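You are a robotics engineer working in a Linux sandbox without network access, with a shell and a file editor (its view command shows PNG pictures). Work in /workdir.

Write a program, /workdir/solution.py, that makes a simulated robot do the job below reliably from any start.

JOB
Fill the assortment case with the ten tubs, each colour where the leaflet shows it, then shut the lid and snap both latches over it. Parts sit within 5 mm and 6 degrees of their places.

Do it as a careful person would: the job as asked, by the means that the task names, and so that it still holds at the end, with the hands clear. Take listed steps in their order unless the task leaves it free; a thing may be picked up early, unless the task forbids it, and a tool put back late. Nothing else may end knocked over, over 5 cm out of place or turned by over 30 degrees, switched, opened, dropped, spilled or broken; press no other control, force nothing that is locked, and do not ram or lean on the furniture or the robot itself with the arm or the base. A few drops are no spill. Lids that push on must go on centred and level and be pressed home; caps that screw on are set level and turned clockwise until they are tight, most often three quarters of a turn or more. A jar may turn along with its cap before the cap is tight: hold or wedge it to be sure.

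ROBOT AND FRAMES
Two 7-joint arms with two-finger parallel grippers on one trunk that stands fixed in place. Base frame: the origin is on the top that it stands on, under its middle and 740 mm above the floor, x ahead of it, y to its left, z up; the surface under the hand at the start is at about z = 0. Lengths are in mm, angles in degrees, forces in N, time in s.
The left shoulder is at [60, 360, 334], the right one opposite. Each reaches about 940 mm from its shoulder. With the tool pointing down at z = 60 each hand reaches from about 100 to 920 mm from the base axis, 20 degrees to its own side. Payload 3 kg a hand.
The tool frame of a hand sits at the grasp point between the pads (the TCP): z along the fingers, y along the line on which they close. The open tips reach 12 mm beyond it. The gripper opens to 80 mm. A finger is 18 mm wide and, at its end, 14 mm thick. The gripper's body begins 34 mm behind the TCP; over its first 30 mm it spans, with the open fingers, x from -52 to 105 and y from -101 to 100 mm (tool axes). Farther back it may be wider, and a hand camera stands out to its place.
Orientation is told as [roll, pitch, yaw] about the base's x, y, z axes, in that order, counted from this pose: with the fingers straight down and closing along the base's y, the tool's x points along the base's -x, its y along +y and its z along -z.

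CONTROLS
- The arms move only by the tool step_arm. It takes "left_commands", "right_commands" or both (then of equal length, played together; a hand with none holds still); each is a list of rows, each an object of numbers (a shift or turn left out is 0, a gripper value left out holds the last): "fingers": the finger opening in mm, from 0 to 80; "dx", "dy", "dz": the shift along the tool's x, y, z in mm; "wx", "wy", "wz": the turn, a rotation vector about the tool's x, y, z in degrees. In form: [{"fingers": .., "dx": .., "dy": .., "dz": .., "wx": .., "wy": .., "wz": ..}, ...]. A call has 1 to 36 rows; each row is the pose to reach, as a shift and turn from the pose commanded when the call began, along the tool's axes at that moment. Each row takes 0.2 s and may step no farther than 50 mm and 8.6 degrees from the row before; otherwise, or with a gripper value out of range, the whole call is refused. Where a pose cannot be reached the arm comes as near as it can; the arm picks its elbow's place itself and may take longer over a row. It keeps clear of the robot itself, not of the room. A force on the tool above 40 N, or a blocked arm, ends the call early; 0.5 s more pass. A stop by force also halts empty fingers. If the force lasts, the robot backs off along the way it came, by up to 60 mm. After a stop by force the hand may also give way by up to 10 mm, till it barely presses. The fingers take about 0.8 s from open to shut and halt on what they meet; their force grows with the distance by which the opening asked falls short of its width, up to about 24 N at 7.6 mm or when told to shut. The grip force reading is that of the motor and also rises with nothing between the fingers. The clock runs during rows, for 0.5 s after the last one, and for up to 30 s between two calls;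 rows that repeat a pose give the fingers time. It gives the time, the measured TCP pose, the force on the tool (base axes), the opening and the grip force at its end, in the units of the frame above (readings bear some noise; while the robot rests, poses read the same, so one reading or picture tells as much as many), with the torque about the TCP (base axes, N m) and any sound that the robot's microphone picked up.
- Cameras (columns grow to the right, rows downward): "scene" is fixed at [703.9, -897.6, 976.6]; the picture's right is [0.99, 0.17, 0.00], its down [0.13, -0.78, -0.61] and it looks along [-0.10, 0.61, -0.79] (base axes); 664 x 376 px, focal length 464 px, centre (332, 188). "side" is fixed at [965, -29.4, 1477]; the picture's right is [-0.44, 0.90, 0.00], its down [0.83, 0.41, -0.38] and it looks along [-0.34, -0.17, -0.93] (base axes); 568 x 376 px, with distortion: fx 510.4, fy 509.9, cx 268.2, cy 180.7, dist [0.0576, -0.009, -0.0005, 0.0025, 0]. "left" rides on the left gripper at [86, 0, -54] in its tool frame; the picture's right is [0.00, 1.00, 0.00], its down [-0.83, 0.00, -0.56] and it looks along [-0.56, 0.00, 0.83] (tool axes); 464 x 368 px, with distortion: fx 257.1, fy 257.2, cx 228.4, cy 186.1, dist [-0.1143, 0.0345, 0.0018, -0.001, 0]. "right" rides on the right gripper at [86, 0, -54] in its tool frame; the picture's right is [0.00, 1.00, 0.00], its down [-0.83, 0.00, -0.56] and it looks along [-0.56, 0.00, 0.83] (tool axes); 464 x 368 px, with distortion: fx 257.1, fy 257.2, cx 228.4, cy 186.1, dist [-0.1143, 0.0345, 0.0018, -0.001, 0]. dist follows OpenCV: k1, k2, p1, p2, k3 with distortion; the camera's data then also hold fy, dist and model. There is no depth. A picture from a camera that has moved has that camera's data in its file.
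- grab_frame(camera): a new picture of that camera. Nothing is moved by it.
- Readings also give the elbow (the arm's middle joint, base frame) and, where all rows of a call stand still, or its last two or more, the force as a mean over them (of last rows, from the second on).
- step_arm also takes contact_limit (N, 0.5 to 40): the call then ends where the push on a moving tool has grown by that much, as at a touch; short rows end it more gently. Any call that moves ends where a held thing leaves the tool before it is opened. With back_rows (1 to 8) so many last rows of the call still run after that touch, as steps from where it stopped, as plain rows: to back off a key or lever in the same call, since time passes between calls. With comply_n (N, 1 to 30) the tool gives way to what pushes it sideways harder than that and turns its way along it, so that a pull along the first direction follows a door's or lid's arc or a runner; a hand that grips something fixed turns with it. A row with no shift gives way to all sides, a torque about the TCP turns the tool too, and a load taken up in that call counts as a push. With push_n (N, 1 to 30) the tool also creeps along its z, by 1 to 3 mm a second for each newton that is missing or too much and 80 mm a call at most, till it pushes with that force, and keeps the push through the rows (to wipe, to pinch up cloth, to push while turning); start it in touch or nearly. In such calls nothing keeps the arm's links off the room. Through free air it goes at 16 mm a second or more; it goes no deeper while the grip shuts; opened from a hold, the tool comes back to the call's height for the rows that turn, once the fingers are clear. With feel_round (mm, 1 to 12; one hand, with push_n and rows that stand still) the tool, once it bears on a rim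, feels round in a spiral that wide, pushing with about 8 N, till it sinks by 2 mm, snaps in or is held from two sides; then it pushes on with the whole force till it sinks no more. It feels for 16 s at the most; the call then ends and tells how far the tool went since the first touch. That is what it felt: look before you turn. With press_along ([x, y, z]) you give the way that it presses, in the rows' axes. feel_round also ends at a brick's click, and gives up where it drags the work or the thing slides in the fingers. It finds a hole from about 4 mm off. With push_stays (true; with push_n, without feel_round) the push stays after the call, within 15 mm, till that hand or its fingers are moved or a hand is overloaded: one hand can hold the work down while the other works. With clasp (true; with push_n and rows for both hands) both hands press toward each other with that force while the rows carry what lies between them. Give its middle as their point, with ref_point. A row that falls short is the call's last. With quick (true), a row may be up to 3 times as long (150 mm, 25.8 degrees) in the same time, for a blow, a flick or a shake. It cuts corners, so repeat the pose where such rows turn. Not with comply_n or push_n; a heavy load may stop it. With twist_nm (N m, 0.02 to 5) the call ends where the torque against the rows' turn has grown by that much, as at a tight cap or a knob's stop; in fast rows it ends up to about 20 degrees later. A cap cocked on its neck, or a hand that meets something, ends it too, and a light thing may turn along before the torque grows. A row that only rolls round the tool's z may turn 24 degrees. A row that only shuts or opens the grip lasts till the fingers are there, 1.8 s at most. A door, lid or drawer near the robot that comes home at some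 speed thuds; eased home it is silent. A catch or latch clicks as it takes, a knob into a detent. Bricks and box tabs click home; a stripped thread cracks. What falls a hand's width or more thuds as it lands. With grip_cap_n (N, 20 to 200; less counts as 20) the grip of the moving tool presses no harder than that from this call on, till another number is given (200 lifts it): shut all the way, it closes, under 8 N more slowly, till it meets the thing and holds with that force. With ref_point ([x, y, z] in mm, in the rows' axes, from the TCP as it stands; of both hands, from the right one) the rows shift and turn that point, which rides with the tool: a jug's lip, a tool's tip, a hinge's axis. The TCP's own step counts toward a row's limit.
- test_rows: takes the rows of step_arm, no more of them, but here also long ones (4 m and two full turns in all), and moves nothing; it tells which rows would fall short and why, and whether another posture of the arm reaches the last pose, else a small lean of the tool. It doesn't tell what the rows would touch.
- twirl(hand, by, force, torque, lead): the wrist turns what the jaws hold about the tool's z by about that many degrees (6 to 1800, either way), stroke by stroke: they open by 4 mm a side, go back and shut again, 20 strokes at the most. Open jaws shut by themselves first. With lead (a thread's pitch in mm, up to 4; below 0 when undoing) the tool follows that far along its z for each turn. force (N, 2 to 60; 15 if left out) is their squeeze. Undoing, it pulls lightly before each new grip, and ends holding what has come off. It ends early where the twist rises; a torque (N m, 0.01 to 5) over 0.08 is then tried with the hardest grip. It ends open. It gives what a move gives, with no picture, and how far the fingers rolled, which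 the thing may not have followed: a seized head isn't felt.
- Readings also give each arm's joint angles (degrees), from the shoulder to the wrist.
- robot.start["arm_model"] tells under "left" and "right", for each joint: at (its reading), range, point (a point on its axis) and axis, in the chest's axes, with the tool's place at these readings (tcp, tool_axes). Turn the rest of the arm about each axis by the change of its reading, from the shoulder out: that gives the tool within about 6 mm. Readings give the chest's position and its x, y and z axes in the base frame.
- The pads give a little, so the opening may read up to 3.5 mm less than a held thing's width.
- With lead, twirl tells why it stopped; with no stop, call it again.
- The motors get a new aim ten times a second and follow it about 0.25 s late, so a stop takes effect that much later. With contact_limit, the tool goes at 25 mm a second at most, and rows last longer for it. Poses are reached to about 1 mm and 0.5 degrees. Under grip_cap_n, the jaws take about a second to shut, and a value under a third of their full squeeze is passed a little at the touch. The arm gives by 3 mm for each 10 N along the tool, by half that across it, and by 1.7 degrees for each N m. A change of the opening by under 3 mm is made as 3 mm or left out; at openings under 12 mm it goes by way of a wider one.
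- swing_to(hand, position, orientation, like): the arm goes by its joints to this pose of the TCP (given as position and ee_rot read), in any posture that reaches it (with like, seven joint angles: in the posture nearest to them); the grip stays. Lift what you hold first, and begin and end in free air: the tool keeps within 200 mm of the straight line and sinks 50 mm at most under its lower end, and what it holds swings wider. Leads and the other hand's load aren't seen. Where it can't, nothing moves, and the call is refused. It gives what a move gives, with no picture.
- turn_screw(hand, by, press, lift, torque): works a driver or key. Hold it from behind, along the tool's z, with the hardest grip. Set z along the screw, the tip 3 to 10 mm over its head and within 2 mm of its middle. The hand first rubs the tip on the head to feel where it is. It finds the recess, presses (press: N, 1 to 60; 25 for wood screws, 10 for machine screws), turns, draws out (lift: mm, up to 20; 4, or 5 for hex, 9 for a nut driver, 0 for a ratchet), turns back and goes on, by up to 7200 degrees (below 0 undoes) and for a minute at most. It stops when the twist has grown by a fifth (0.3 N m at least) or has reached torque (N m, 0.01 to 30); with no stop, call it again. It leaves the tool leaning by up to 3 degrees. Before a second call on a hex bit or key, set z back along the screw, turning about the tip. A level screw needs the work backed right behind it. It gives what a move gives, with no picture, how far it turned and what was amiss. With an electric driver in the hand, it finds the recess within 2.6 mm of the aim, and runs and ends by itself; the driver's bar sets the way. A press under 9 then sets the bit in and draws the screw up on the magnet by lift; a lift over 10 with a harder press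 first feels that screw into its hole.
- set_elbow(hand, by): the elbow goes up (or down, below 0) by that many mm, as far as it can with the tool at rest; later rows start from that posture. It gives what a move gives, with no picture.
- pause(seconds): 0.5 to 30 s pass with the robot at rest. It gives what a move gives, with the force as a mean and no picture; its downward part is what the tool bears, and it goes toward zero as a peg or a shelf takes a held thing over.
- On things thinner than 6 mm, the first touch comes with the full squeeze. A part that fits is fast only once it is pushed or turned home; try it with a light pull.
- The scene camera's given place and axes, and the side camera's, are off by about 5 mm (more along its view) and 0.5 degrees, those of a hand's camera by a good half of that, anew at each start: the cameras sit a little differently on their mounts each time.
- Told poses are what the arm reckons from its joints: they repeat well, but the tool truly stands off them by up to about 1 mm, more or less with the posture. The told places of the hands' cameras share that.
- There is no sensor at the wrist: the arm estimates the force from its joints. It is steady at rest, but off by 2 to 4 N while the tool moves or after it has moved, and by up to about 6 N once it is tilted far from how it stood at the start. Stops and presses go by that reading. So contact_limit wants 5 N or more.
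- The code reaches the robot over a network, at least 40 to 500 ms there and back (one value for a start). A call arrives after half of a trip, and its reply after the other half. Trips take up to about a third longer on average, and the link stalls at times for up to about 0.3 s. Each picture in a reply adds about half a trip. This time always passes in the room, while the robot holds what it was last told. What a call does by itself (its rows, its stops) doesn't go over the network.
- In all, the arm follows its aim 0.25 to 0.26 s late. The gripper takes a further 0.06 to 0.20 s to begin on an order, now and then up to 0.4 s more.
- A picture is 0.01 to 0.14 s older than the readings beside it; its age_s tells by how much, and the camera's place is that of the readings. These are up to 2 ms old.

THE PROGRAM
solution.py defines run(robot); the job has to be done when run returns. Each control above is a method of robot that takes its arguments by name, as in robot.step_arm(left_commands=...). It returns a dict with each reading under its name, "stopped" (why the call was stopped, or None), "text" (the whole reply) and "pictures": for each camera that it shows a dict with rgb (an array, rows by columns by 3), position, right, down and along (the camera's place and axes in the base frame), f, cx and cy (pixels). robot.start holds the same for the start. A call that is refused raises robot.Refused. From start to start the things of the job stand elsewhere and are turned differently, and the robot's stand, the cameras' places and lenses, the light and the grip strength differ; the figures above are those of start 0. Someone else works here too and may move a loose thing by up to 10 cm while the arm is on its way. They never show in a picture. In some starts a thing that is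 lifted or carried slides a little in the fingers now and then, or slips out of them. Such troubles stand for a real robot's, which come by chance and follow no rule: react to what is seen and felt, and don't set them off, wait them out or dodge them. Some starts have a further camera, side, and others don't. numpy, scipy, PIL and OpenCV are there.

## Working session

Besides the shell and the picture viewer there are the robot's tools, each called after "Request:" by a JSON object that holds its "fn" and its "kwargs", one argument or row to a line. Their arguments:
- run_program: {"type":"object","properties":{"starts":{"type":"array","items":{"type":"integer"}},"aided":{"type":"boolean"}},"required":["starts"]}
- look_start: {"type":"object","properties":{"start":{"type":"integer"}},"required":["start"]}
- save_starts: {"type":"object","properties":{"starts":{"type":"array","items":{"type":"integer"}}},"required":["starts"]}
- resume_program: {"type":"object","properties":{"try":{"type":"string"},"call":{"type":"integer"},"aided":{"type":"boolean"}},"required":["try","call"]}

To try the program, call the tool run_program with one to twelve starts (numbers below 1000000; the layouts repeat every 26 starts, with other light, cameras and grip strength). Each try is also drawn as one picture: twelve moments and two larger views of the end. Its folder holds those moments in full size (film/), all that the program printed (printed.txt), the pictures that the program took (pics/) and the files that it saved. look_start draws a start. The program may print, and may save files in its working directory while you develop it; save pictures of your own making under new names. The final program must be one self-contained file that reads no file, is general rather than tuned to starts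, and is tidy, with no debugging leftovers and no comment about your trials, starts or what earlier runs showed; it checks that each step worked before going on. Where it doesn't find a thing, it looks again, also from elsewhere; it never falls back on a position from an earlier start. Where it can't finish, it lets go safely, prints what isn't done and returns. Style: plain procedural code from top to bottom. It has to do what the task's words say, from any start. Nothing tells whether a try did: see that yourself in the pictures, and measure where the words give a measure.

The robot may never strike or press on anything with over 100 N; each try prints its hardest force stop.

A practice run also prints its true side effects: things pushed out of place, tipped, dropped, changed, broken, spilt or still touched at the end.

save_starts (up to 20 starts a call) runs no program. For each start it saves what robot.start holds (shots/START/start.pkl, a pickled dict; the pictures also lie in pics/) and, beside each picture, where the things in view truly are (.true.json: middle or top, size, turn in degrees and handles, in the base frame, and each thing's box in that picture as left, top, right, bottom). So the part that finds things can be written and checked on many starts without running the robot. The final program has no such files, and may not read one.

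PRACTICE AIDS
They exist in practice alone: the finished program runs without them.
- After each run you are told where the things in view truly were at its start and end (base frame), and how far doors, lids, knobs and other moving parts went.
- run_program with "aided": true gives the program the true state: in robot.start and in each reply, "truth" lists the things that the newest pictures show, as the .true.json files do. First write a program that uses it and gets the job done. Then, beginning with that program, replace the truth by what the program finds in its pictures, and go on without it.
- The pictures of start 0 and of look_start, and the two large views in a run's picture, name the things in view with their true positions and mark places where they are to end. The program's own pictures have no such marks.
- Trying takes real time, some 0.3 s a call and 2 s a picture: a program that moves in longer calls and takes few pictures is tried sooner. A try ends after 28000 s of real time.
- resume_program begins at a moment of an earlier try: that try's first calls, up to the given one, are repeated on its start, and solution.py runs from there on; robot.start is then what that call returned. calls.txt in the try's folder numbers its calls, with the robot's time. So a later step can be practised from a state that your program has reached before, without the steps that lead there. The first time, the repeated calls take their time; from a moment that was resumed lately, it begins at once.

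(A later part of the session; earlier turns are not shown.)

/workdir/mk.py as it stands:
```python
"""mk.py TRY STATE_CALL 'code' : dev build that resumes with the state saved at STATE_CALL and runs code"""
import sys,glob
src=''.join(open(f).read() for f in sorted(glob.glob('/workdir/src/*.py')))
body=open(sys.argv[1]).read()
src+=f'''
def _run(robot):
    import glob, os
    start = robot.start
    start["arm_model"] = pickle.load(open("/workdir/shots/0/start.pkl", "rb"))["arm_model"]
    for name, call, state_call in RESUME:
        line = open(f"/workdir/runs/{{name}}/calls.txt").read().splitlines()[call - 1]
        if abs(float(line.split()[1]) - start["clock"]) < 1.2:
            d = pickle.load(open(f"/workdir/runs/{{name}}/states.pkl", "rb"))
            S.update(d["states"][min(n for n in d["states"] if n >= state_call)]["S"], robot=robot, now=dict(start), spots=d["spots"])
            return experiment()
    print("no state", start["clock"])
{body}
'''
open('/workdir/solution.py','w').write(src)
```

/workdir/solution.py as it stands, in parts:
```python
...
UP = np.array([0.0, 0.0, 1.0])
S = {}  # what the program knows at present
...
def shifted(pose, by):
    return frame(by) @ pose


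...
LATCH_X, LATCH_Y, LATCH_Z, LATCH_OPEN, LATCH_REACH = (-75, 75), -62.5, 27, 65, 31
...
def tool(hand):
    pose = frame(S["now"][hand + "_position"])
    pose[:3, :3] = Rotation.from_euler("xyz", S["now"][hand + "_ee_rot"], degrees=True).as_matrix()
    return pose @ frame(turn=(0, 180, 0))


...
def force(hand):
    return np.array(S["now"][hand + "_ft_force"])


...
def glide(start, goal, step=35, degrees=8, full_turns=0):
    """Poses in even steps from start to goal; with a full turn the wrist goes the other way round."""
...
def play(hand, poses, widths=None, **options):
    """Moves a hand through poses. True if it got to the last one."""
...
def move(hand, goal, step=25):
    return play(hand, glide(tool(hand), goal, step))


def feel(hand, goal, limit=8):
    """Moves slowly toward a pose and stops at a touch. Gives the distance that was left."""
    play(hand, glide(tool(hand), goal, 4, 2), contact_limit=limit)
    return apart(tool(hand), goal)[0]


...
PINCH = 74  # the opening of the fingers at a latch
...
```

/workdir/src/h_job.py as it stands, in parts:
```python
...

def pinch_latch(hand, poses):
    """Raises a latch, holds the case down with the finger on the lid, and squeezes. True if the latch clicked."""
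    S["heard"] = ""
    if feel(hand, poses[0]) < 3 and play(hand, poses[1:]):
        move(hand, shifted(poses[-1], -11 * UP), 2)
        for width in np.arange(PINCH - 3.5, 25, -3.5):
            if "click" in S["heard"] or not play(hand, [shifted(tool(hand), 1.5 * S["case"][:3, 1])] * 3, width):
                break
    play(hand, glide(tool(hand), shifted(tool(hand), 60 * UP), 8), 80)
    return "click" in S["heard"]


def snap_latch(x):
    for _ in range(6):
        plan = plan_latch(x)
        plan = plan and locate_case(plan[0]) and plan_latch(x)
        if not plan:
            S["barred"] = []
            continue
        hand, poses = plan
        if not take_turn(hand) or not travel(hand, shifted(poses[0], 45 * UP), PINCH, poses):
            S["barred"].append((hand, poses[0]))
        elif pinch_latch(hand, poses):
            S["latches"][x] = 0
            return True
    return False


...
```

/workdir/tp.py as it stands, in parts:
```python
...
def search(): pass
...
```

```bash
cd /workdir && cat src/g_look.py src/e_find.py
```

```text
# ---------------------------------------------------------------- looking about

SWEEPS = ((530, 0), (620, 25), (430, -25))


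def view_pose(place, distance, yaw, pitch):
    """The tool's pose in which the hand's camera looks at a place from that far."""
    pose = tool_pose(place, yaw, pitch)
    return shifted(pose, -pose[:3, :3] @ (CAMERA_AT + CAMERA_ALONG * distance))


def views_round(hand, place, distance, pitch=10):
    return [view_pose(place, distance, yaw if hand == "right" else -yaw, pitch) for yaw in (0, 90, 180, -60, 45)]


def look_from(hand, poses, most=9):
    """Pictures from the first so many of these poses that the hand can get to."""
    pics = []
    for pose in poses if take_turn(hand) else ():
        if len(pics) < most and reach_cost(hand, pose) < np.inf and gap(hand_solids(pose, 80), things()) > 20:
            if travel(hand, pose, None if S["held"] else 80):
                pics.append(snap(hand))
            elif S["held"] and not holding(hand):
                break
    return pics


def without_load(pics):
    return [masked(pic, [held_solid(pic["tool"])]) for pic in pics] if S["held"] else pics


def sweep(x, yaw):
    """Pictures of the whole table."""
    return [pic for hand, ys in zip(HANDS, ((-620, -450, -280, -110), (210, 40, -130)))
            for pic in look_from(hand, [tool_pose((x, y, 350), yaw, 20) for y in ys])]


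def read_leaflet():
    for hand, x, y, yaw in (("left", 480, 60, -170), ("left", 520, 170, -160), ("left", 470, -50, -185), ("right", 520, -60, 165)):
        pics = look_from(hand, [tool_pose((x, y, 350), yaw, -5)])
        found = pics and find_leaflet(pics)
        if found:
            S["leaflet"], S["slots"] = found
            return True
    return False


def calibrate(hand, pics):
    """Works out how a hand's camera sits on its mount from the case and the upright tubs, seen from several sides."""
    pics = [pic for pic in pics if pic["hand"] == hand]
    lidless = [masked(pic, apply(S["case"], lid_solids(S["lid"]))) for pic in pics]
    tubs = [(TUB[tub["colour"]], tub["colour"], tub["pose"], LOOSE, lidless) for tub in S["tubs"] if tub["pose"][2, 2] > 0.8]
    shape, colour, pose, spread, clear = case_thing(S["case"], pics)
    pose = refine([(shape, colour, pose, np.add(spread, (0, 0, 0.8, 0, 0, 0)), clear), *tubs], (7, 4, 3, 2, 2), hand)[0][0]
    S["case"] = shifted(pose, -pose[2, 3] * UP)


def survey():
    """Finds the case, the leaflet's plan, the tubs and free places. True if the case and the plan were found."""
    pics = []
    for x, yaw in SWEEPS:
        if S["case"] is None:
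            pics += sweep(x, yaw)
            S["case"] = find_case(pics, TABLE)
    if S["case"] is None or not read_leaflet():
        return False
    find_missing(pics, TABLE)
    for hand in reversed(HANDS):
        pics += look_from(hand, views_round(hand, apply(S["case"], 30 * UP), 350), 3)
        calibrate(hand, pics)
    S["tubs"] = []
    find_missing(pics, TABLE)
    S["spots"] = find_spots(pics)
    return True


def search_near(place):
    """Looks for missing tubs round a place."""
    place, hand = np.array([*place[:2], 25]), nearer_hand(place)
    pics = look_from(hand, views_round(hand, place, 310, 5), 3)
    if pics:
        find_missing(pics, area_round(frame(place), 170), close=True)


def search():
    """Looks for missing tubs behind, before and in the case, then all over the table."""
    for place in ((-70, 110, 0), (70, 110, 0), (0, -60, 0)):
        if missing_colours():
            search_near(apply(S["case"], place))
    for x, yaw in SWEEPS:
        if missing_colours():
            find_missing(sweep(x, yaw), TABLE)


def locate_case(hand):
    """Looks down on the case and brings its pose up to date, also if it was moved. Gives the picture in a list, else []."""
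    for _ in range(3):
        yaw = lean_and_yaw(tool(hand))[1]
        yaws = sorted(heading(S["case"]) + np.array([90, -90]), key=lambda other: abs(wrap(other - yaw)))
        above = [view_pose(apply(S["case"], (0, -20, 330)), 0, other, 20) for other in yaws]
        pics = look_from(hand, above + views_round(hand, apply(S["case"], 30 * UP), 350), 1)
        if not pics:
            break
        shape, colour, pose, spread, clear = case_thing(S["case"], without_load(pics))
        pose, doubt = refine([(shape, colour, pose, spread, clear)], (6, 3, 2, 2))[0]
        if quality(shape, pose, clear, colour, 0.3) > 0.42 and doubt[:2].max() < 0.8:
            S["case"], S["case_seen_by"] = pose, hand
            return pics
        pics = without_load(pics + look_from(hand, views_round(hand, apply(S["case"], 30 * UP), 420), 2))
        pose = find_case(pics, area_round(S["case"], 160))
        if pose is not None:
            S["case"] = refine([case_thing(pose, pics)], (6, 3, 2))[0][0]
    return []


def case_has_moved(pic):
    """Whether a picture from close by shows that the case isn't where it was."""
    return sharpness(CASE_FRONT, S["case"][None], case_thing(S["case"], without_load([pic]))[4][0])[0] < 12


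def seat_error(slot, pics):
    """How far a tub's top seems out of its place in a pocket, in mm or degrees (inf if it isn't seen), and its pose."""
    colour, top, seat = slot["colour"], TUB[slot["colour"]]["top"], seat_pose(slot)
    pose = refine([(top, colour, seat, (3, 3, 2, 1.5, 1.5, 2), pics)], (7, 4, 2, 2))[0][0]
    distance, angle = apart(seat @ frame(22 * UP), pose @ frame(22 * UP))
    return max(distance, 0.8 * angle) if quality(top, pose, pics, colour) > 0.5 else np.inf, pose


# ---------------------------------------------------------------- finding things in pictures

TABLE, TABLE_MIDDLE = ((200, 800), (-850, 450)), ((250, 750), (-720, 400))
FLAT = (20, 20, 0.01, 0.01, 0.01, 10)
LOOSE = (5, 5, 5, 8, 8, 8)
SLIDE = np.array([1, 1, 0, 0, 0, 0.6])
TUMBLE = np.array([1, 1, 0.7, 1.3, 1.3, 2])
SLIPS = 1.5 * np.array(list(itertools.product(range(-8, 9), [0], range(-6, 9), [0], range(-16, 17, 2), [0])))
SHOVES = 2.5 * np.array(list(itertools.product(range(-9, 10), range(-9, 10), [0], [0], [0], range(-8, 9, 2))))


def grid_over(area, step, height):
    x, y = np.meshgrid(np.arange(*area[0], step), np.arange(*area[1], step))
    return np.stack([x, y, np.full(x.shape, height)], -1).astype(float)


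def area_round(pose, radius):
    return [(value - radius, value + radius) for value in pose[:2, 3]]


def mean_over_views(pics, images, points, doubt=0.0):
    """The mean of the images at these points, over the pictures that show them."""
    total, count = 0, doubt + 1e-6
    for pic, image in zip(pics, images):
        pixels = project(pic, points)
        seen = sample(pic["clear"], pixels)
        total, count = total + seen * sample(image, pixels), count + seen
    return total / count


def showing(pics, place, most=4):
    """The nearest pictures that show a place."""
    around = place + np.c_[CORNERS * 15, np.zeros(4)]
    pics = [pic for pic in pics if sample(pic["clear"], project(pic, around)).mean() > 0.7]
    return sorted(pics, key=lambda pic: np.linalg.norm(camera(pic)[:3, 3] - place))[:most]


def flat_seeds(places, yaws):
    seeds = np.tile([frame(turn=(0, 0, yaw)) for yaw in yaws], (len(places), 1, 1))
    seeds[:, :3, 3] = np.repeat(places, len(yaws), 0)
    return seeds


def find_case(pics, area):
    """The open case's pose, or None. The yellow latches tell its front from its back."""
    images = [likeness(pic, "solid") for pic in pics]
    places = grid_over(area, 14, 0).reshape(-1, 3)
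    places = places[mean_over_views(pics, [cv2.blur(image, (41, 41)) for image in images], places + 25 * UP, 0.2) > 0.6]
    if not len(places):
        return None
    best, found = 0.45, None
    for rough in climb(CASE, flat_seeds(places, range(0, 180, 12)), pics, "solid", images, (12, 10, 6), SLIDE, (40, 15, 6)):
        for turned in (rough, rough @ frame(turn=(0, 0, 180))):
            pose = climb(CASE_FRONT, turned[None], pics, "solid", images, (8, 4, 2), SLIDE, (1, 1, 1))[0]
            latches = apply(pose, [(x + dx, -78, 42) for x in LATCH_X for dx in (-10, 0, 10)])
            yellow = mean_over_views(pics, [likeness(pic, "yellow") for pic in pics], latches).mean()
            merit = quality(CASE_FRONT, pose, pics, "solid") * (0.5 + yellow)
            if merit > best:
                best, found = merit, pose
    return found


def case_thing(pose, pics):
    """The case as refine takes it, in pictures without what hides its edges."""
    parts = [latch_solid(x, angle) for x, angle in S["latches"].items()] + list(lid_solids(S["lid"])[not S["lid"]:])
    hidden_by = [*apply(pose, parts), *(tub_solid(tub) for tub in S["tubs"])]
    shape, colour = (CASE_FRONT, "black") if S["lid"] else (SHUT_CASE, "solid")
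    return shape, colour, pose, FLAT, [masked(pic, hidden_by) for pic in pics]


def match_tub(colour, pics, images, place):
    """Tries a tub upright, on each side and upside down near a place. Gives the best fit's quality and pose."""
    shape, fits = TUB[colour], []
    for n, rest in enumerate(RESTS):
        seeds = flat_seeds([place], range(0, 360, 15 if n in (1, 2) else 30)) @ rest
        pose = climb(shape, seeds, pics, colour, images, (6, 4, 3, 2), TUMBLE, (8, 4, 3, 1))[0]
        pose = refine([(shape, colour, pose, LOOSE, pics)], (3, 2, 2))[0][0]
        score = sum(fitness(shape, pose[None], pic, colour, image, 2)[0] for pic, image in zip(pics, images))
        lowest = np.sort(apply(pose, shape["solid"])[:, 2])
        if -8 < lowest[0] < 65:
            unsteady = ramp(lowest[2] - lowest[0], 5, 15) + (pose[2, 2] < -0.5)
            fits.append((score * (1 - 0.05 * unsteady), quality(shape, pose, pics, colour), pose))
            if n == 0 and fits[0][1] > 0.8 and pose[2, 2] > 0.8:
                break
    return max(fits, key=lambda fit: fit[0])[1:] if fits else (0, None)


def colour_images(colour, pics, leave_out=None):
    """Where the pictures show a colour that nothing known accounts for."""
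    known = [tub_solid(tub) for tub in S["tubs"] if tub["colour"] == colour and tub is not leave_out]
    known += [apply(seat_pose(slot), TUB[colour]["solid"]) for slot in S["slots"] if slot["filled"] and slot["colour"] == colour]
    if colour == "yellow":
        known += case_solids()[-2:]
    if S["leaflet"] is not None:
        known.append(apply(S["leaflet"], LEAFLET["corners"]))
    return [blanked(likeness(pic, colour), pic, known, grow=1) for pic in pics]


def find_tub(colour, pics, area):
    """The pose of the best-fitting tub of that colour in an area that isn't known yet, or None."""
    places = grid_over(area, 4, 48 if colour == "white" else 32).reshape(-1, 3)
    blobs = []
    for pic, image in zip(pics, colour_images(colour, pics)):
        rims = cv2.findContours((image > 0.5).astype(np.uint8), cv2.RETR_EXTERNAL, cv2.CHAIN_APPROX_SIMPLE)[0]
        cv2.drawContours(image, rims, -1, 1, -1)
        scale = pic["focal"][0] / camera(pic)[2, 3]
        blobs.append(cv2.GaussianBlur(image, (0, 0), 16 * scale) - cv2.GaussianBlur(image, (0, 0), 45 * scale))
    votes = mean_over_views(pics, blobs, places, 0.3)
    best, found = 0.5, None
    for _ in range(6):
        if votes.max() < 0.12 or best > 0.75:
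            break
        place = places[votes.argmax()] * [1, 1, 0] + 28 * UP
        votes[np.linalg.norm((places - place)[:, :2], axis=1) < 35] = 0
        views = showing(pics, place)
        if views:
            merit, pose = match_tub(colour, views, colour_images(colour, views), place)
            if merit > best:
                best, found = merit, pose
    return found


def missing_colours():
    """A colour for each empty pocket for which no tub is known."""
    wanted = [slot["colour"] for slot in S["slots"] if not slot["filled"]]
    for tub in S["tubs"] + [S["held"]] * bool(S["held"]):
        if tub["colour"] in wanted:
            wanted.remove(tub["colour"])
    return wanted


def find_missing(pics, area, close=False):
    for colour in missing_colours():
        pose = find_tub(colour, pics, area)
        if pose is not None:
            S["tubs"].append(dict(colour=colour, pose=pose, sure=close or pose[2, 2] > 0.95))


def unhidden(pic, place, solids):
    """The picture without those of these solids that stand between the camera and a place."""
    far = 0.85 * apply(inverse(camera(pic)), place)
    sight = apply(camera(pic), np.vstack([rectangle((-1, 1), (-1, 1), 0), rectangle((-20, 20), (-20, 20), 0) + far]))
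    return masked(pic, [solid for solid in solids if gap(sight, solid) < 0])


def find_near(pic, colour, expected, moves, about, spread):
    """A tub's pose where it is expected or after one of some moves in the axes of about, and how clearly it shows."""
    shape, poses = TUB[colour], np.tile(np.eye(4), (len(moves), 1, 1))

    def merit(poses):
        total, seen, _ = contrast(shape, poses, pic, colour, likeness(pic, colour), 4)
        return sharpness(shape, poses, pic) + 0.3 * (total - 0.3 * seen)

    poses[:, :3, :3], poses[:, :3, 3] = Rotation.from_rotvec(moves[:, 3:], degrees=True).as_matrix(), moves[:, :3]
    poses = about @ poses @ inverse(about) @ expected
    likely = poses[np.argsort(np.linalg.norm(moves * np.repeat((1, 0.5), 3), axis=1) - merit(poses))[:3]]
    fits = np.array([refine([(shape, None, pose, spread, [pic])], (4, 2, 2))[0][0] for pose in (expected, *likely)])
    merits = merit(fits) + [20, 0, 0, 0]
    return fits[merits.argmax()], merits.max()


def find_held(pic, colour, grip):
    """The pose of the held tub, which may have slid or turned between the pads, and how clearly it shows."""
    across = abs(grip[:3, 1])
    return find_near(pic, colour, pic["tool"] @ inverse(grip), SLIPS, pic["tool"], np.r_[1.5 - 0.7 * across, 0.7 + 1.3 * across])


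def find_again(pic, tub):
    """The pose of a known tub, which may have been shoved a little, or None if the picture doesn't show it there."""
    pose, merit = find_near(pic, tub["colour"], tub["pose"], SHOVES, frame(tub["pose"][:3, 3]), (1, 1, 0.6, 1.5, 1.5, 2))
    return pose if merit / 500 + quality(TUB[tub["colour"]], pose, [pic], tub["colour"]) > 0.64 else None


def find_leaflet(pics):
    """The leaflet's pose and its plan: each tub's colour and place in the case. None if it can't be read."""
    images = [likeness(pic, "solid") for pic in pics]
    seeds = flat_seeds(grid_over(((150, 550), (-450, 450)), 30, 0).reshape(-1, 3), range(30, 151, 6))
    for rough in climb(LEAFLET, seeds, pics, "solid", images, (18, 14, 8, 4), SLIDE * [1, 1, 1, 1, 1, 0.4], (60, 20, 8, 4)):
        pose = refine([(LEAFLET, "solid", rough, FLAT, pics)], (6, 3, 2))[0][0]
        for pic in pics:
            slots = read_plan(pic, pose)
            if slots:
                return pose, slots
    return None


def read_plan(pic, leaflet):
    """Reads the twelve cells of the leaflet's view from above. None unless they make two cells of each colour."""
    hues = dict(red=0, orange=22, yellow=47, green=135, blue=218)
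    patch = np.c_[np.array(list(itertools.product((-4, 0, 4), (-6, 0, 6)))), np.zeros(9)]
    cells = np.array([(column - 2.5, row) for row in (0.5, -0.5) for column in range(6)])
    places = np.c_[PLAN_MIDDLE + np.vstack([cells, [(-4, 0), (4, 0)]]) * PLAN_CELL, np.zeros(14)]
    pixels = project(pic, apply(leaflet @ SHEET, places[:, None] + patch))
    if sample(pic["clear"], pixels).min() < 1:
        return None
    seen = np.median(sample(pic["light"], pixels), 1)
    seen = cv2.cvtColor((seen[None, :12] / (seen[12:].mean(0) + 1e-6)).clip(0) ** (1 / 2.2), cv2.COLOR_RGB2HSV)[0]
    names = np.array(["white" if strength < 0.25 else min(hues, key=lambda name: abs(wrap(hue - hues[name])))
                      for hue, strength, _ in seen])
    slots = []
    for colour in COLOURS:
        places = cells[names == colour] * POCKET
        if len(places) != 2 or colour in BIG and np.linalg.norm(places[0] - places[1]) > POCKET[0] + 1:
            return None
        places = [places.mean(0)] if colour in BIG else places
        slots += [dict(colour=colour, place=place, filled=False, checks=0) for place in places]
    return slots


def find_spots(pics):
    """Places on the table or a board to set a tub down at, each with a measure of how uneven it looks."""
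    pics = [masked(pic, [*case_solids(), *(tub_solid(tub) for tub in S["tubs"])]) for pic in pics]
    places = grid_over(TABLE_MIDDLE, 10, 5)
    seen = np.any([sample(pic["clear"], project(pic, places)) > 0.99 for pic in pics], 0)
    near = gaussian_filter(seen * 1.0, 2)
    wood, shade = (gaussian_filter(seen * mean_over_views(pics, images, places), 2) / (near + 1e-6)
                   for images in ([likeness(pic, "wood") for pic in pics], [np.log(pic["light"][..., 0] + 0.05) for pic in pics]))
    sound = minimum_filter(wood * (near > 0.02), 9) > 0.8
    uneven = maximum_filter(shade, 5) - minimum_filter(shade, 5)
    return [(rough, place * [1, 1, 0]) for rough, place, good in
            zip(uneven[::3, ::3].ravel(), places[::3, ::3].reshape(-1, 3), sound[::3, ::3].ravel()) if good]
```

```bash
cd /workdir; for s in 62 72 71 65; do echo == $s; grep -A12 "shut_lid" runs/030_start$s/log.txt | cut -c1-160; done; grep -B6 -A6 "STOP" runs/030_start69/log.txt | grep -B8 -A6 "at 40" | cut -c1-200
```

```text
== 62
 374   619s shut_lid = True
 377   624s  locate_case = True q0.83 case [ 500.8 -149.2] 95.4 err[0.1 0.5] 0.4
 380   632s   feel = left 0.5 F[-1.9  0.   0.6]
 384   639s   STOP stopped in row 2 (right hand): force passed its limit at 66
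 384   639s   heard click right w60.8 g1.6 F[2.0, 0.6, -0.9]
 385   642s  pinch_latch = True right
 385   642s snap_latch = True
 388   646s  locate_case = True q0.53 case [ 500.4 -149.8] 94.5 err[-0.6 -0. ] 0.5
 391   654s   feel = left 0.7 F[0.2 0.5 0.3]
 395   661s   heard click right w63.1 g15.2 F[0.1, -3.4, 22.4]
 396   665s  pinch_latch = True right
 396   665s snap_latch = True
== 72
 392   565s shut_lid = True
 395   569s  locate_case = True q0.45 case [ 519.8 -157.3] 93.1 err[-1.1  0.6] 0.1
 398   576s   feel = left 0.3 F[4.3 0.  0.6]
 402   582s   STOP stopped in row 2 (right hand): force passed its limit at 47
 402   582s   heard click right w61.1 g0.6 F[4.7, 1.3, -0.1]
 403   586s  pinch_latch = True right
 403   586s snap_latch = True
 406   589s  locate_case = True q0.72 case [ 518.2 -157.3] 92.5 err[-1.2  0.2] 0.5
 409   596s   feel = left 0.5 F[ 3.  -0.5 -0.4]
 413   603s   STOP stopped in row 2 (right hand): force passed its limit at 50
 413   603s   heard click right w60.6 g1.6 F[4.1, 0.7, 0.4]
 414   606s  pinch_latch = True right
 414   606s snap_latch = True
== 71
 394   653s shut_lid = True
 397   656s  locate_case = True q0.54 case [ 484.4 -227.4] -46.7 err[ 0.5 -1.3] 0.3
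 400   664s   feel = left 0.9 F[ 1.3 -0.1  1.5]
 405   672s   heard click left w57.5 g22.1 F[-8.3, -3.7, 19.2]
 406   676s  pinch_latch = True left
 406   676s snap_latch = True
 412   688s  locate_case = True q0.89 case [ 486.1 -226.1] -47.1 err[ 0.8 -0.5] -0.1
 415   695s   feel = left 0.9 F[0.1 0.1 0.4]
 419   701s   heard click right w65.8 g25.9 F[-15.3, -10.0, 27.2]
 420   706s  pinch_latch = True right
 420   706s snap_latch = True
== 65
 352   605s shut_lid = True
 358   618s  locate_case = True q0.57 case [ 465.5 -180.6] 100.1 err[-0.1 -0.1] 0.1
 362   628s   feel = left 0.2 F[ 1.6 -1.6 -0.2]
 366   635s   heard click right w67.5 g19.3 F[0.0, -2.2, 24.0]
 367   639s  pinch_latch = True right
 367   639s snap_latch = True
 370   643s  locate_case = True q0.54 case [ 465.  -180.7] 99.8 err[-0.2  0.3] -0.2
 373   651s   feel = left 0.6 F[ 0.7 -0.6  0.8]
 378   660s   heard click right w65.7 g25.0 F[11.5, 0.9, 20.4]
 379   664s  pinch_latch = True right
 379   664s snap_latch = True
  65   120s  check_hold = True w54.2 est[-0.3  1.3 22.5] true[ 0.1  0.3 22.4]
  70   126s   check_hold = True w54.2 est[-0.4  1.3 22.7] true[ 0.5 -0.1 22.6]
  72   132s   feel = left 0.6 F[ 0.4 -0.4  0.5] low16
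  74   136s  put_in = True
  78   140s   locate_case = True q0.88 case [ 497.5 -142.3] 0.7 err[-0.5 -0. ] -0.3
  78   140s   seat_error = 2.4 orange q0.90 top[2.1 1.1 0.3] true[ 1.8  0.3 -0. ] z28 tilt0
  82   149s     STOP stopped in row 7 (right hand): force passed its limit at 40
  82   151s    feel = left 6.2 F[-0.5 -0.7 -0.1]
  85   156s   press_home = True
  89   159s   locate_case = True q0.93 case [ 497.8 -141.5] 0.6 err[-0.1  0.8] -0.4
  89   159s   seat_error = 1.7 orange q0.75 top[-1.1 -1.  -0.9] true[-0.6 -1.6 -0. ] z28 tilt0
  89   159s  check_seat = True
  89   159s move_tub white [430.7 107.8  33.9] tilt0 err[-0.3  0.8 -0.1] tilt0 right cost16 w55 at[ 0.  0. 17.] -> [ 82. -28.]
```

```bash
cd /workdir && python3 - <<'E'
import re
p='src/h_job.py'; s=open(p).read()
old=s[s.index("def pinch_latch"):s.index("def snap_latch")]
new='''def pinch_latch(hand, poses):
    """Raises a latch, holds the case down with the finger on the lid, and squeezes. True if the latch clicked.

    The finger presses lightly at first, and harder only where the case gives way.
    """
    S["heard"] = ""
    if feel(hand, poses[0]) < 3 and play(hand, poses[1:]):
        free = force(hand)[2]
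        move(hand, shifted(poses[-1], -4 * UP), 2)
        for width in np.arange(PINCH, 44, -3.5):
            lacking = np.interp(width, (50, 67), (25, 13)) - (force(hand)[2] - free)
            shift = 1.5 * (width < PINCH) * S["case"][:3, 1] - np.clip(0.3 * lacking, -2, 3) * UP
            if "click" in S["heard"] or not play(hand, [shifted(tool(hand), shift)] * 3, width):
                break
    play(hand, glide(tool(hand), shifted(tool(hand), 60 * UP), 8), 80)
    return "click" in S["heard"]


'''
open(p,'w').write(s.replace(old,new))
E
cat > ex3.py <<'E'
RESUME=[("030_start72",392,395),("030_start66",413,416),("030_start62",374,377),("030_start71",394,397),("030_start65",352,358)]
def experiment():
    for x in LATCH_X: snap_latch(x)
E
python3 mk.py ex3.py; python3 -c "import ast;ast.parse(open('solution.py').read())"
```

```text
(no output)
```

Request:
{"fn": "resume_program", "kwargs": {
  "try": "030_start66",
  "call": 413,
  "aided": true
}}

```text
start 66: the program ran to its end; ended at 678 s after 26 calls; force stops 0; side effects: none; picture: runs/033_start66/film.png
truly, at the start (base frame, mm): assortment case middle [433.0, -234.0, 26.0], turned 86.0 degrees; red tub middle [554.0, -353.0, 22.0], turned -71.0 degrees; yellow tub middle [502.0, -513.0, 34.0], turned 93.0 degrees; yellow tub middle [488.0, 171.0, 30.0], turned -173.0 degrees; green tub middle [485.0, -457.0, 34.0], turned -96.0 degrees; white tub middle [383.0, 86.0, 34.0], turned 49.0 degrees; orange tub middle [422.0, -545.0, 34.0], turned 90.0 degrees; blue tub middle [523.0, -643.0, 22.0], turned -156.0 degrees; green tub middle [518.0, -22.0, 34.0], turned 90.0 degrees; blue tub middle [423.0, -72.0, 27.0], turned -91.0 degrees; red tub middle [478.0, 49.0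, 34.0], turned -126.0 degrees; right case latch middle [513.0, -164.0, 35.0], turned to 65.0 degrees (shut 0.0, open 65.0); right tub board middle [470.0, 50.0, 6.0], turned 90.0 degrees; case lid middle [349.0, -228.0, 113.0], turned to 108.0 degrees (shut 0.0, open 108.0); left case latch middle [503.0, -313.0, 35.0], turned to 65.0 degrees (shut 0.0, open 65.0); left tub board middle [470.0, -500.0, 6.0], turned 90.0 degrees
truly, at the end (base frame, mm): assortment case middle [432.0, -234.0, 26.0], turned 86.0 degrees; red tub middle [451.0, -338.0, 28.0], turned -94.0 degrees; yellow tub middle [452.0, -297.0, 28.0], turned 86.0 degrees; yellow tub middle [457.0, -255.0, 28.0], turned -94.0 degrees; green tub middle [404.0, -210.0, 28.0], turned -94.0 degrees; white tub middle [463.0, -154.0, 28.0], turned 86.0 degrees; orange tub middle [396.0, -314.0, 28.0], turned 86.0 degrees; blue tub middle [401.0, -251.0, 28.0], turned -94.0 degrees; green tub middle [459.0, -215.0, 28.0], turned 87.0 degrees; blue tub middle [406.0, -169.0, 28.0], turned -93.0 degrees; red tub middle [409.0, -129.0, 28.0], turned -94.0 degrees; right case latch middle [496.0, -163.0, 45.0], turned to -0.0 degrees (shut 0.0, open 65.0); case lid middle [431.0, -234.0, 53.0], turned to -0.0 degrees (shut 0.0, open 108.0); left case latch middle [486.0, -312.0, 45.0], turned to -0.0 degrees (shut 0.0, open 65.0); right tub board middle [470.0, 50.0, 6.0], turned 90.0 degrees; assortment leaflet middle [190.0, 62.0, 133.0], turned 94.0 degrees
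truly, parts that move: right case latch turns from 0 (shut) to 65 (open) degrees: 65 at the start, -0 to 65 on the way, -0 at the end; case lid turns from 0 (shut) to 108 (open) degrees: 108 at the start, -0 to 108 on the way, -0 at the end; left case latch turns from 0 (shut) to 65 (open) degrees: 65 at the start, -0 to 65 on the way, -0 at the end
```

```bash
cd /workdir && cat runs/033_start66/log.txt | cut -c1-200
```

```text
   3   635s  locate_case = True q0.88 case [ 431.2 -232.7] 86.6 err[ 1.1 -0.9] 0.6
   6   643s   feel = left 0.6 F[ 1.2  0.5 -0.6]
   7   643s   pinch 73.9 0.1 [ 2.1 -1.2 -1.9] [-74.6 -32.   66.9]
   9   647s   pinch 74.2 1.2 [ 0.3  0.6 11.4] [-75.  -33.1  65.1]
  10   648s   pinch 71.0 2.8 [-0.9  1.1 12.6] [-74.8 -31.5  64.9]
  11   650s   pinch 68.6 6.1 [-0.3 -1.9  7.6] [-75.1 -30.8  65.1]
  12   651s   heard click right w64.6 g3.9 F[5.7, -0.8, 12.8]
  12   651s   pinch 64.6 3.9 [-0.5 -5.7 12.8] [-75.2 -30.6  65.3]
  13   653s   pinch 79.6 0.1 [-0.7 -1.5 -1. ] [-74.8 -28.3 120.1]
  13   655s  pinch_latch = True right
  13   655s snap_latch = True
  16   659s  locate_case = True q0.57 case [ 430.8 -232.2] 86.2 err[ 1.7 -0.4] 0.2
  19   666s   feel = left 1.0 F[ 1.1 -0.1 -0.9]
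  20   666s   pinch 73.6 0.1 [ 1.  -2.  -0.6] [ 75.6 -32.5  66.4]
  22   670s   pinch 73.9 0.9 [ 0.4 -1.1 12.4] [ 75.8 -32.1  65.3]
  23   671s   pinch 72.1 3.9 [ 1.2 -1.3 10.7] [ 76.2 -31.3  65.4]
  24   673s   pinch 69.5 8.6 [ 1.6 -3.8 12.8] [ 76.1 -30.8  65.5]
  25   674s   heard click right w65.5 g7.8 F[8.2, 0.7, 14.6]
  25   674s   pinch 65.5 7.8 [ 1.2 -8.1 14.6] [ 76.1 -30.8  65.8]
  26   676s   pinch 79.4 0.1 [ 0.  -3.3 -2.7] [ 75.2 -26.9 119.3]
  26   678s  pinch_latch = True right
  26   678s snap_latch = True
```

Request:
{"fn": "resume_program", "kwargs": {
  "try": "030_start62",
  "call": 374,
  "aided": true
}}

```text
start 62: the program ran to its end; ended at 670 s after 26 calls; force stops 0; side effects: none; picture: runs/034_start62/film.png
truly, at the start (base frame, mm): assortment case middle [504.0, -149.0, 26.0], turned 95.0 degrees; red tub middle [462.0, -396.0, 34.0], turned -90.0 degrees; yellow tub middle [568.0, -450.0, 34.0], turned 90.0 degrees; yellow tub middle [540.0, 196.0, 34.0], turned 97.0 degrees; green tub middle [541.0, -351.0, 34.0], turned 42.0 degrees; white tub middle [439.0, 120.0, 34.0], turned -164.0 degrees; orange tub middle [457.0, -497.0, 34.0], turned 81.0 degrees; blue tub middle [551.0, -529.0, 34.0], turned -177.0 degrees; green tub middle [598.0, 47.0, 34.0], turned 39.0 degrees; blue tub middle [463.0, 41.0, 34.0], turned 97.0 degrees; red tub middle [549.0, 124.0, 34.0], turned 97.0 degrees; case lid middle [420.0, -156.0, 113.0], turned to 108.0 degrees (shut 0.0, open 108.0); left tub board middle [520.0, -450.0, 6.0], turned 90.0 degrees; right case latch middle [572.0, -68.0, 35.0], turned to 65.0 degrees (shut 0.0, open 65.0); right tub board middle [502.0, 118.0, 6.0], turned 97.0 degrees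; assortment leaflet middle [262.0, 101.0, 133.0], turned 92.0 degrees
truly, at the end (base frame, mm): assortment case middle [503.0, -149.0, 26.0], turned 95.0 degrees; red tub middle [537.0, -250.0, 28.0], turned -85.0 degrees; yellow tub middle [534.0, -208.0, 28.0], turned 95.0 degrees; yellow tub middle [531.0, -169.0, 28.0], turned 95.0 degrees; green tub middle [472.0, -132.0, 28.0], turned 95.0 degrees; white tub middle [522.0, -65.0, 28.0], turned -85.0 degrees; orange tub middle [479.0, -234.0, 28.0], turned 94.0 degrees; blue tub middle [474.0, -173.0, 28.0], turned -85.0 degrees; green tub middle [527.0, -128.0, 28.0], turned 95.0 degrees; blue tub middle [466.0, -91.0, 28.0], turned 95.0 degrees; red tub middle [464.0, -49.0, 28.0], turned 94.0 degrees; right case latch middle [555.0, -69.0, 45.0], turned to -0.0 degrees (shut 0.0, open 65.0); case lid middle [502.0, -149.0, 53.0], turned to -0.0 degrees (shut 0.0, open 108.0); left case latch middle [568.0, -219.0, 45.0], turned to -0.0 degrees (shut 0.0, open 65.0); right tub board middle [502.0, 118.0, 6.0], turned 97.0 degrees; assortment leaflet middle [262.0, 101.0, 133.0], turned 92.0 degrees
truly, parts that move: case lid turns from 0 (shut) to 108 (open) degrees: 108 at the start, -0 to 108 on the way, -0 at the end; right case latch turns from 0 (shut) to 65 (open) degrees: 65 at the start, -0 to 65 on the way, -0 at the end; left case latch turns from 0 (shut) to 65 (open) degrees: 65 at the start, -0 to 65 on the way, -0 at the end
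```

```bash
cd /workdir; cat runs/034_start62/log.txt | grep -E "pinch|heard" | cut -c1-120; python3 - <<'E'
import glob,re,collections
d=collections.defaultdict(list)
for f in sorted(glob.glob('/workdir/runs/030_*/log.txt')+glob.glob('/workdir/runs/028_*/log.txt')):
    L=open(f).read().splitlines()
    for i,l in enumerate(L):
        if 'all_seated' in l:
            k=i-1
            while 'locate_case' not in L[k] or i-k<8:
                m=re.search(r'seat_error = (\S+) (\w+) q(\S+) top(\[.*?\]) true(\[.*?\]) z(\d+) tilt(\d+)',L[k])
                if m: d[m[2]].append((float(m[1]),float(m[3]),int(m[6]),int(m[7])))
                k-=1
for c,v in d.items(): print(c,sorted(v,reverse=True)[:6], len(v))
E
```

```text
   7   632s   pinch 73.8 0.1 [-0.8  0.7 -0.2] [-74.9 -31.9  67.6]
   9   636s   pinch 74.4 1.3 [-0.2  2.8 10.6] [-75.1 -32.4  65. ]
  10   638s   pinch 71.8 6.2 [-1.   4.6 14.5] [-75.1 -31.6  65.1]
  11   639s   pinch 68.1 5.6 [ 0.8  3.  12.5] [-75.3 -31.6  65.1]
  12   641s   heard click right w65.1 g8.6 F[4.4, 0.7, 12.0]
  12   641s   pinch 65.1 8.6 [ 0.3 -4.4 12. ] [-75.3 -31.2  65.3]
  13   643s   pinch 80.0 0.0 [ 0.7 -1.6  0.2] [-75.3 -27.4 119.2]
  13   645s  pinch_latch = True right
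  20   657s   pinch 74.0 0.2 [ 0.3  0.8 -0.7] [ 74.7 -32.4  66.6]
  22   661s   pinch 74.4 1.7 [-0.7  2.1  9.9] [ 74.9 -32.6  64.8]
  23   663s   pinch 71.8 6.0 [-1.1 -1.4 12.4] [ 75.1 -31.6  65.1]
  24   664s   pinch 68.2 6.4 [-0.4 -3.7 10.4] [ 75.1 -31.6  65.2]
  25   666s   heard click right w65.9 g11.6 F[5.0, -2.0, 13.8]
  25   666s   pinch 65.9 11.6 [-2.4 -4.8 13.8] [ 75.2 -31.2  65.3]
  26   668s   pinch 80.0 0.0 [0.3 2.  0.1] [ 74.4 -27.1 118.7]
  26   670s  pinch_latch = True right
green [(6.0, 0.82, 28, 0), (4.1, 0.86, 28, 0), (4.1, 0.68, 28, 0), (4.0, 0.83, 28, 0), (3.6, 0.79, 28, 0), (3.6, 0.76, 28, 0)] 29
blue [(3.1, 0.94, 28, 0), (2.9, 0.91, 28, 0), (2.7, 0.93, 28, 0), (2.7, 0.73, 28, 0), (2.6, 0.94, 28, 0), (2.3, 0.97, 28, 0)] 28
yellow [(3.3, 0.81, 28, 0), (3.0, 0.8, 28, 0), (2.4, 0.79, 28, 0), (2.0, 0.81, 28, 0), (2.0, 0.81, 28, 0), (2.0, 0.79, 28, 0)] 28
red [(3.6, 0.83, 28, 0), (2.8, 0.88, 28, 0), (2.8, 0.82, 28, 0), (2.7, 0.97, 28, 0), (2.7, 0.93, 28, 0), (2.7, 0.87, 28, 0)] 27
white [(4.1, 1.0, 30, 5), (2.9, 0.97, 28, 0), (2.3, 0.98, 28, 0), (2.1, 0.64, 28, 0), (1.9, 0.99, 28, 0), (1.5, 0.97, 28, 0)] 13
orange [(2.9, 0.98, 28, 0), (2.6, 0.95, 28, 0), (1.9, 0.98, 28, 0), (1.8, 0.84, 28, 0), (1.7, 0.98, 28, 0), (1.6, 0.76, 28, 0)] 13
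```

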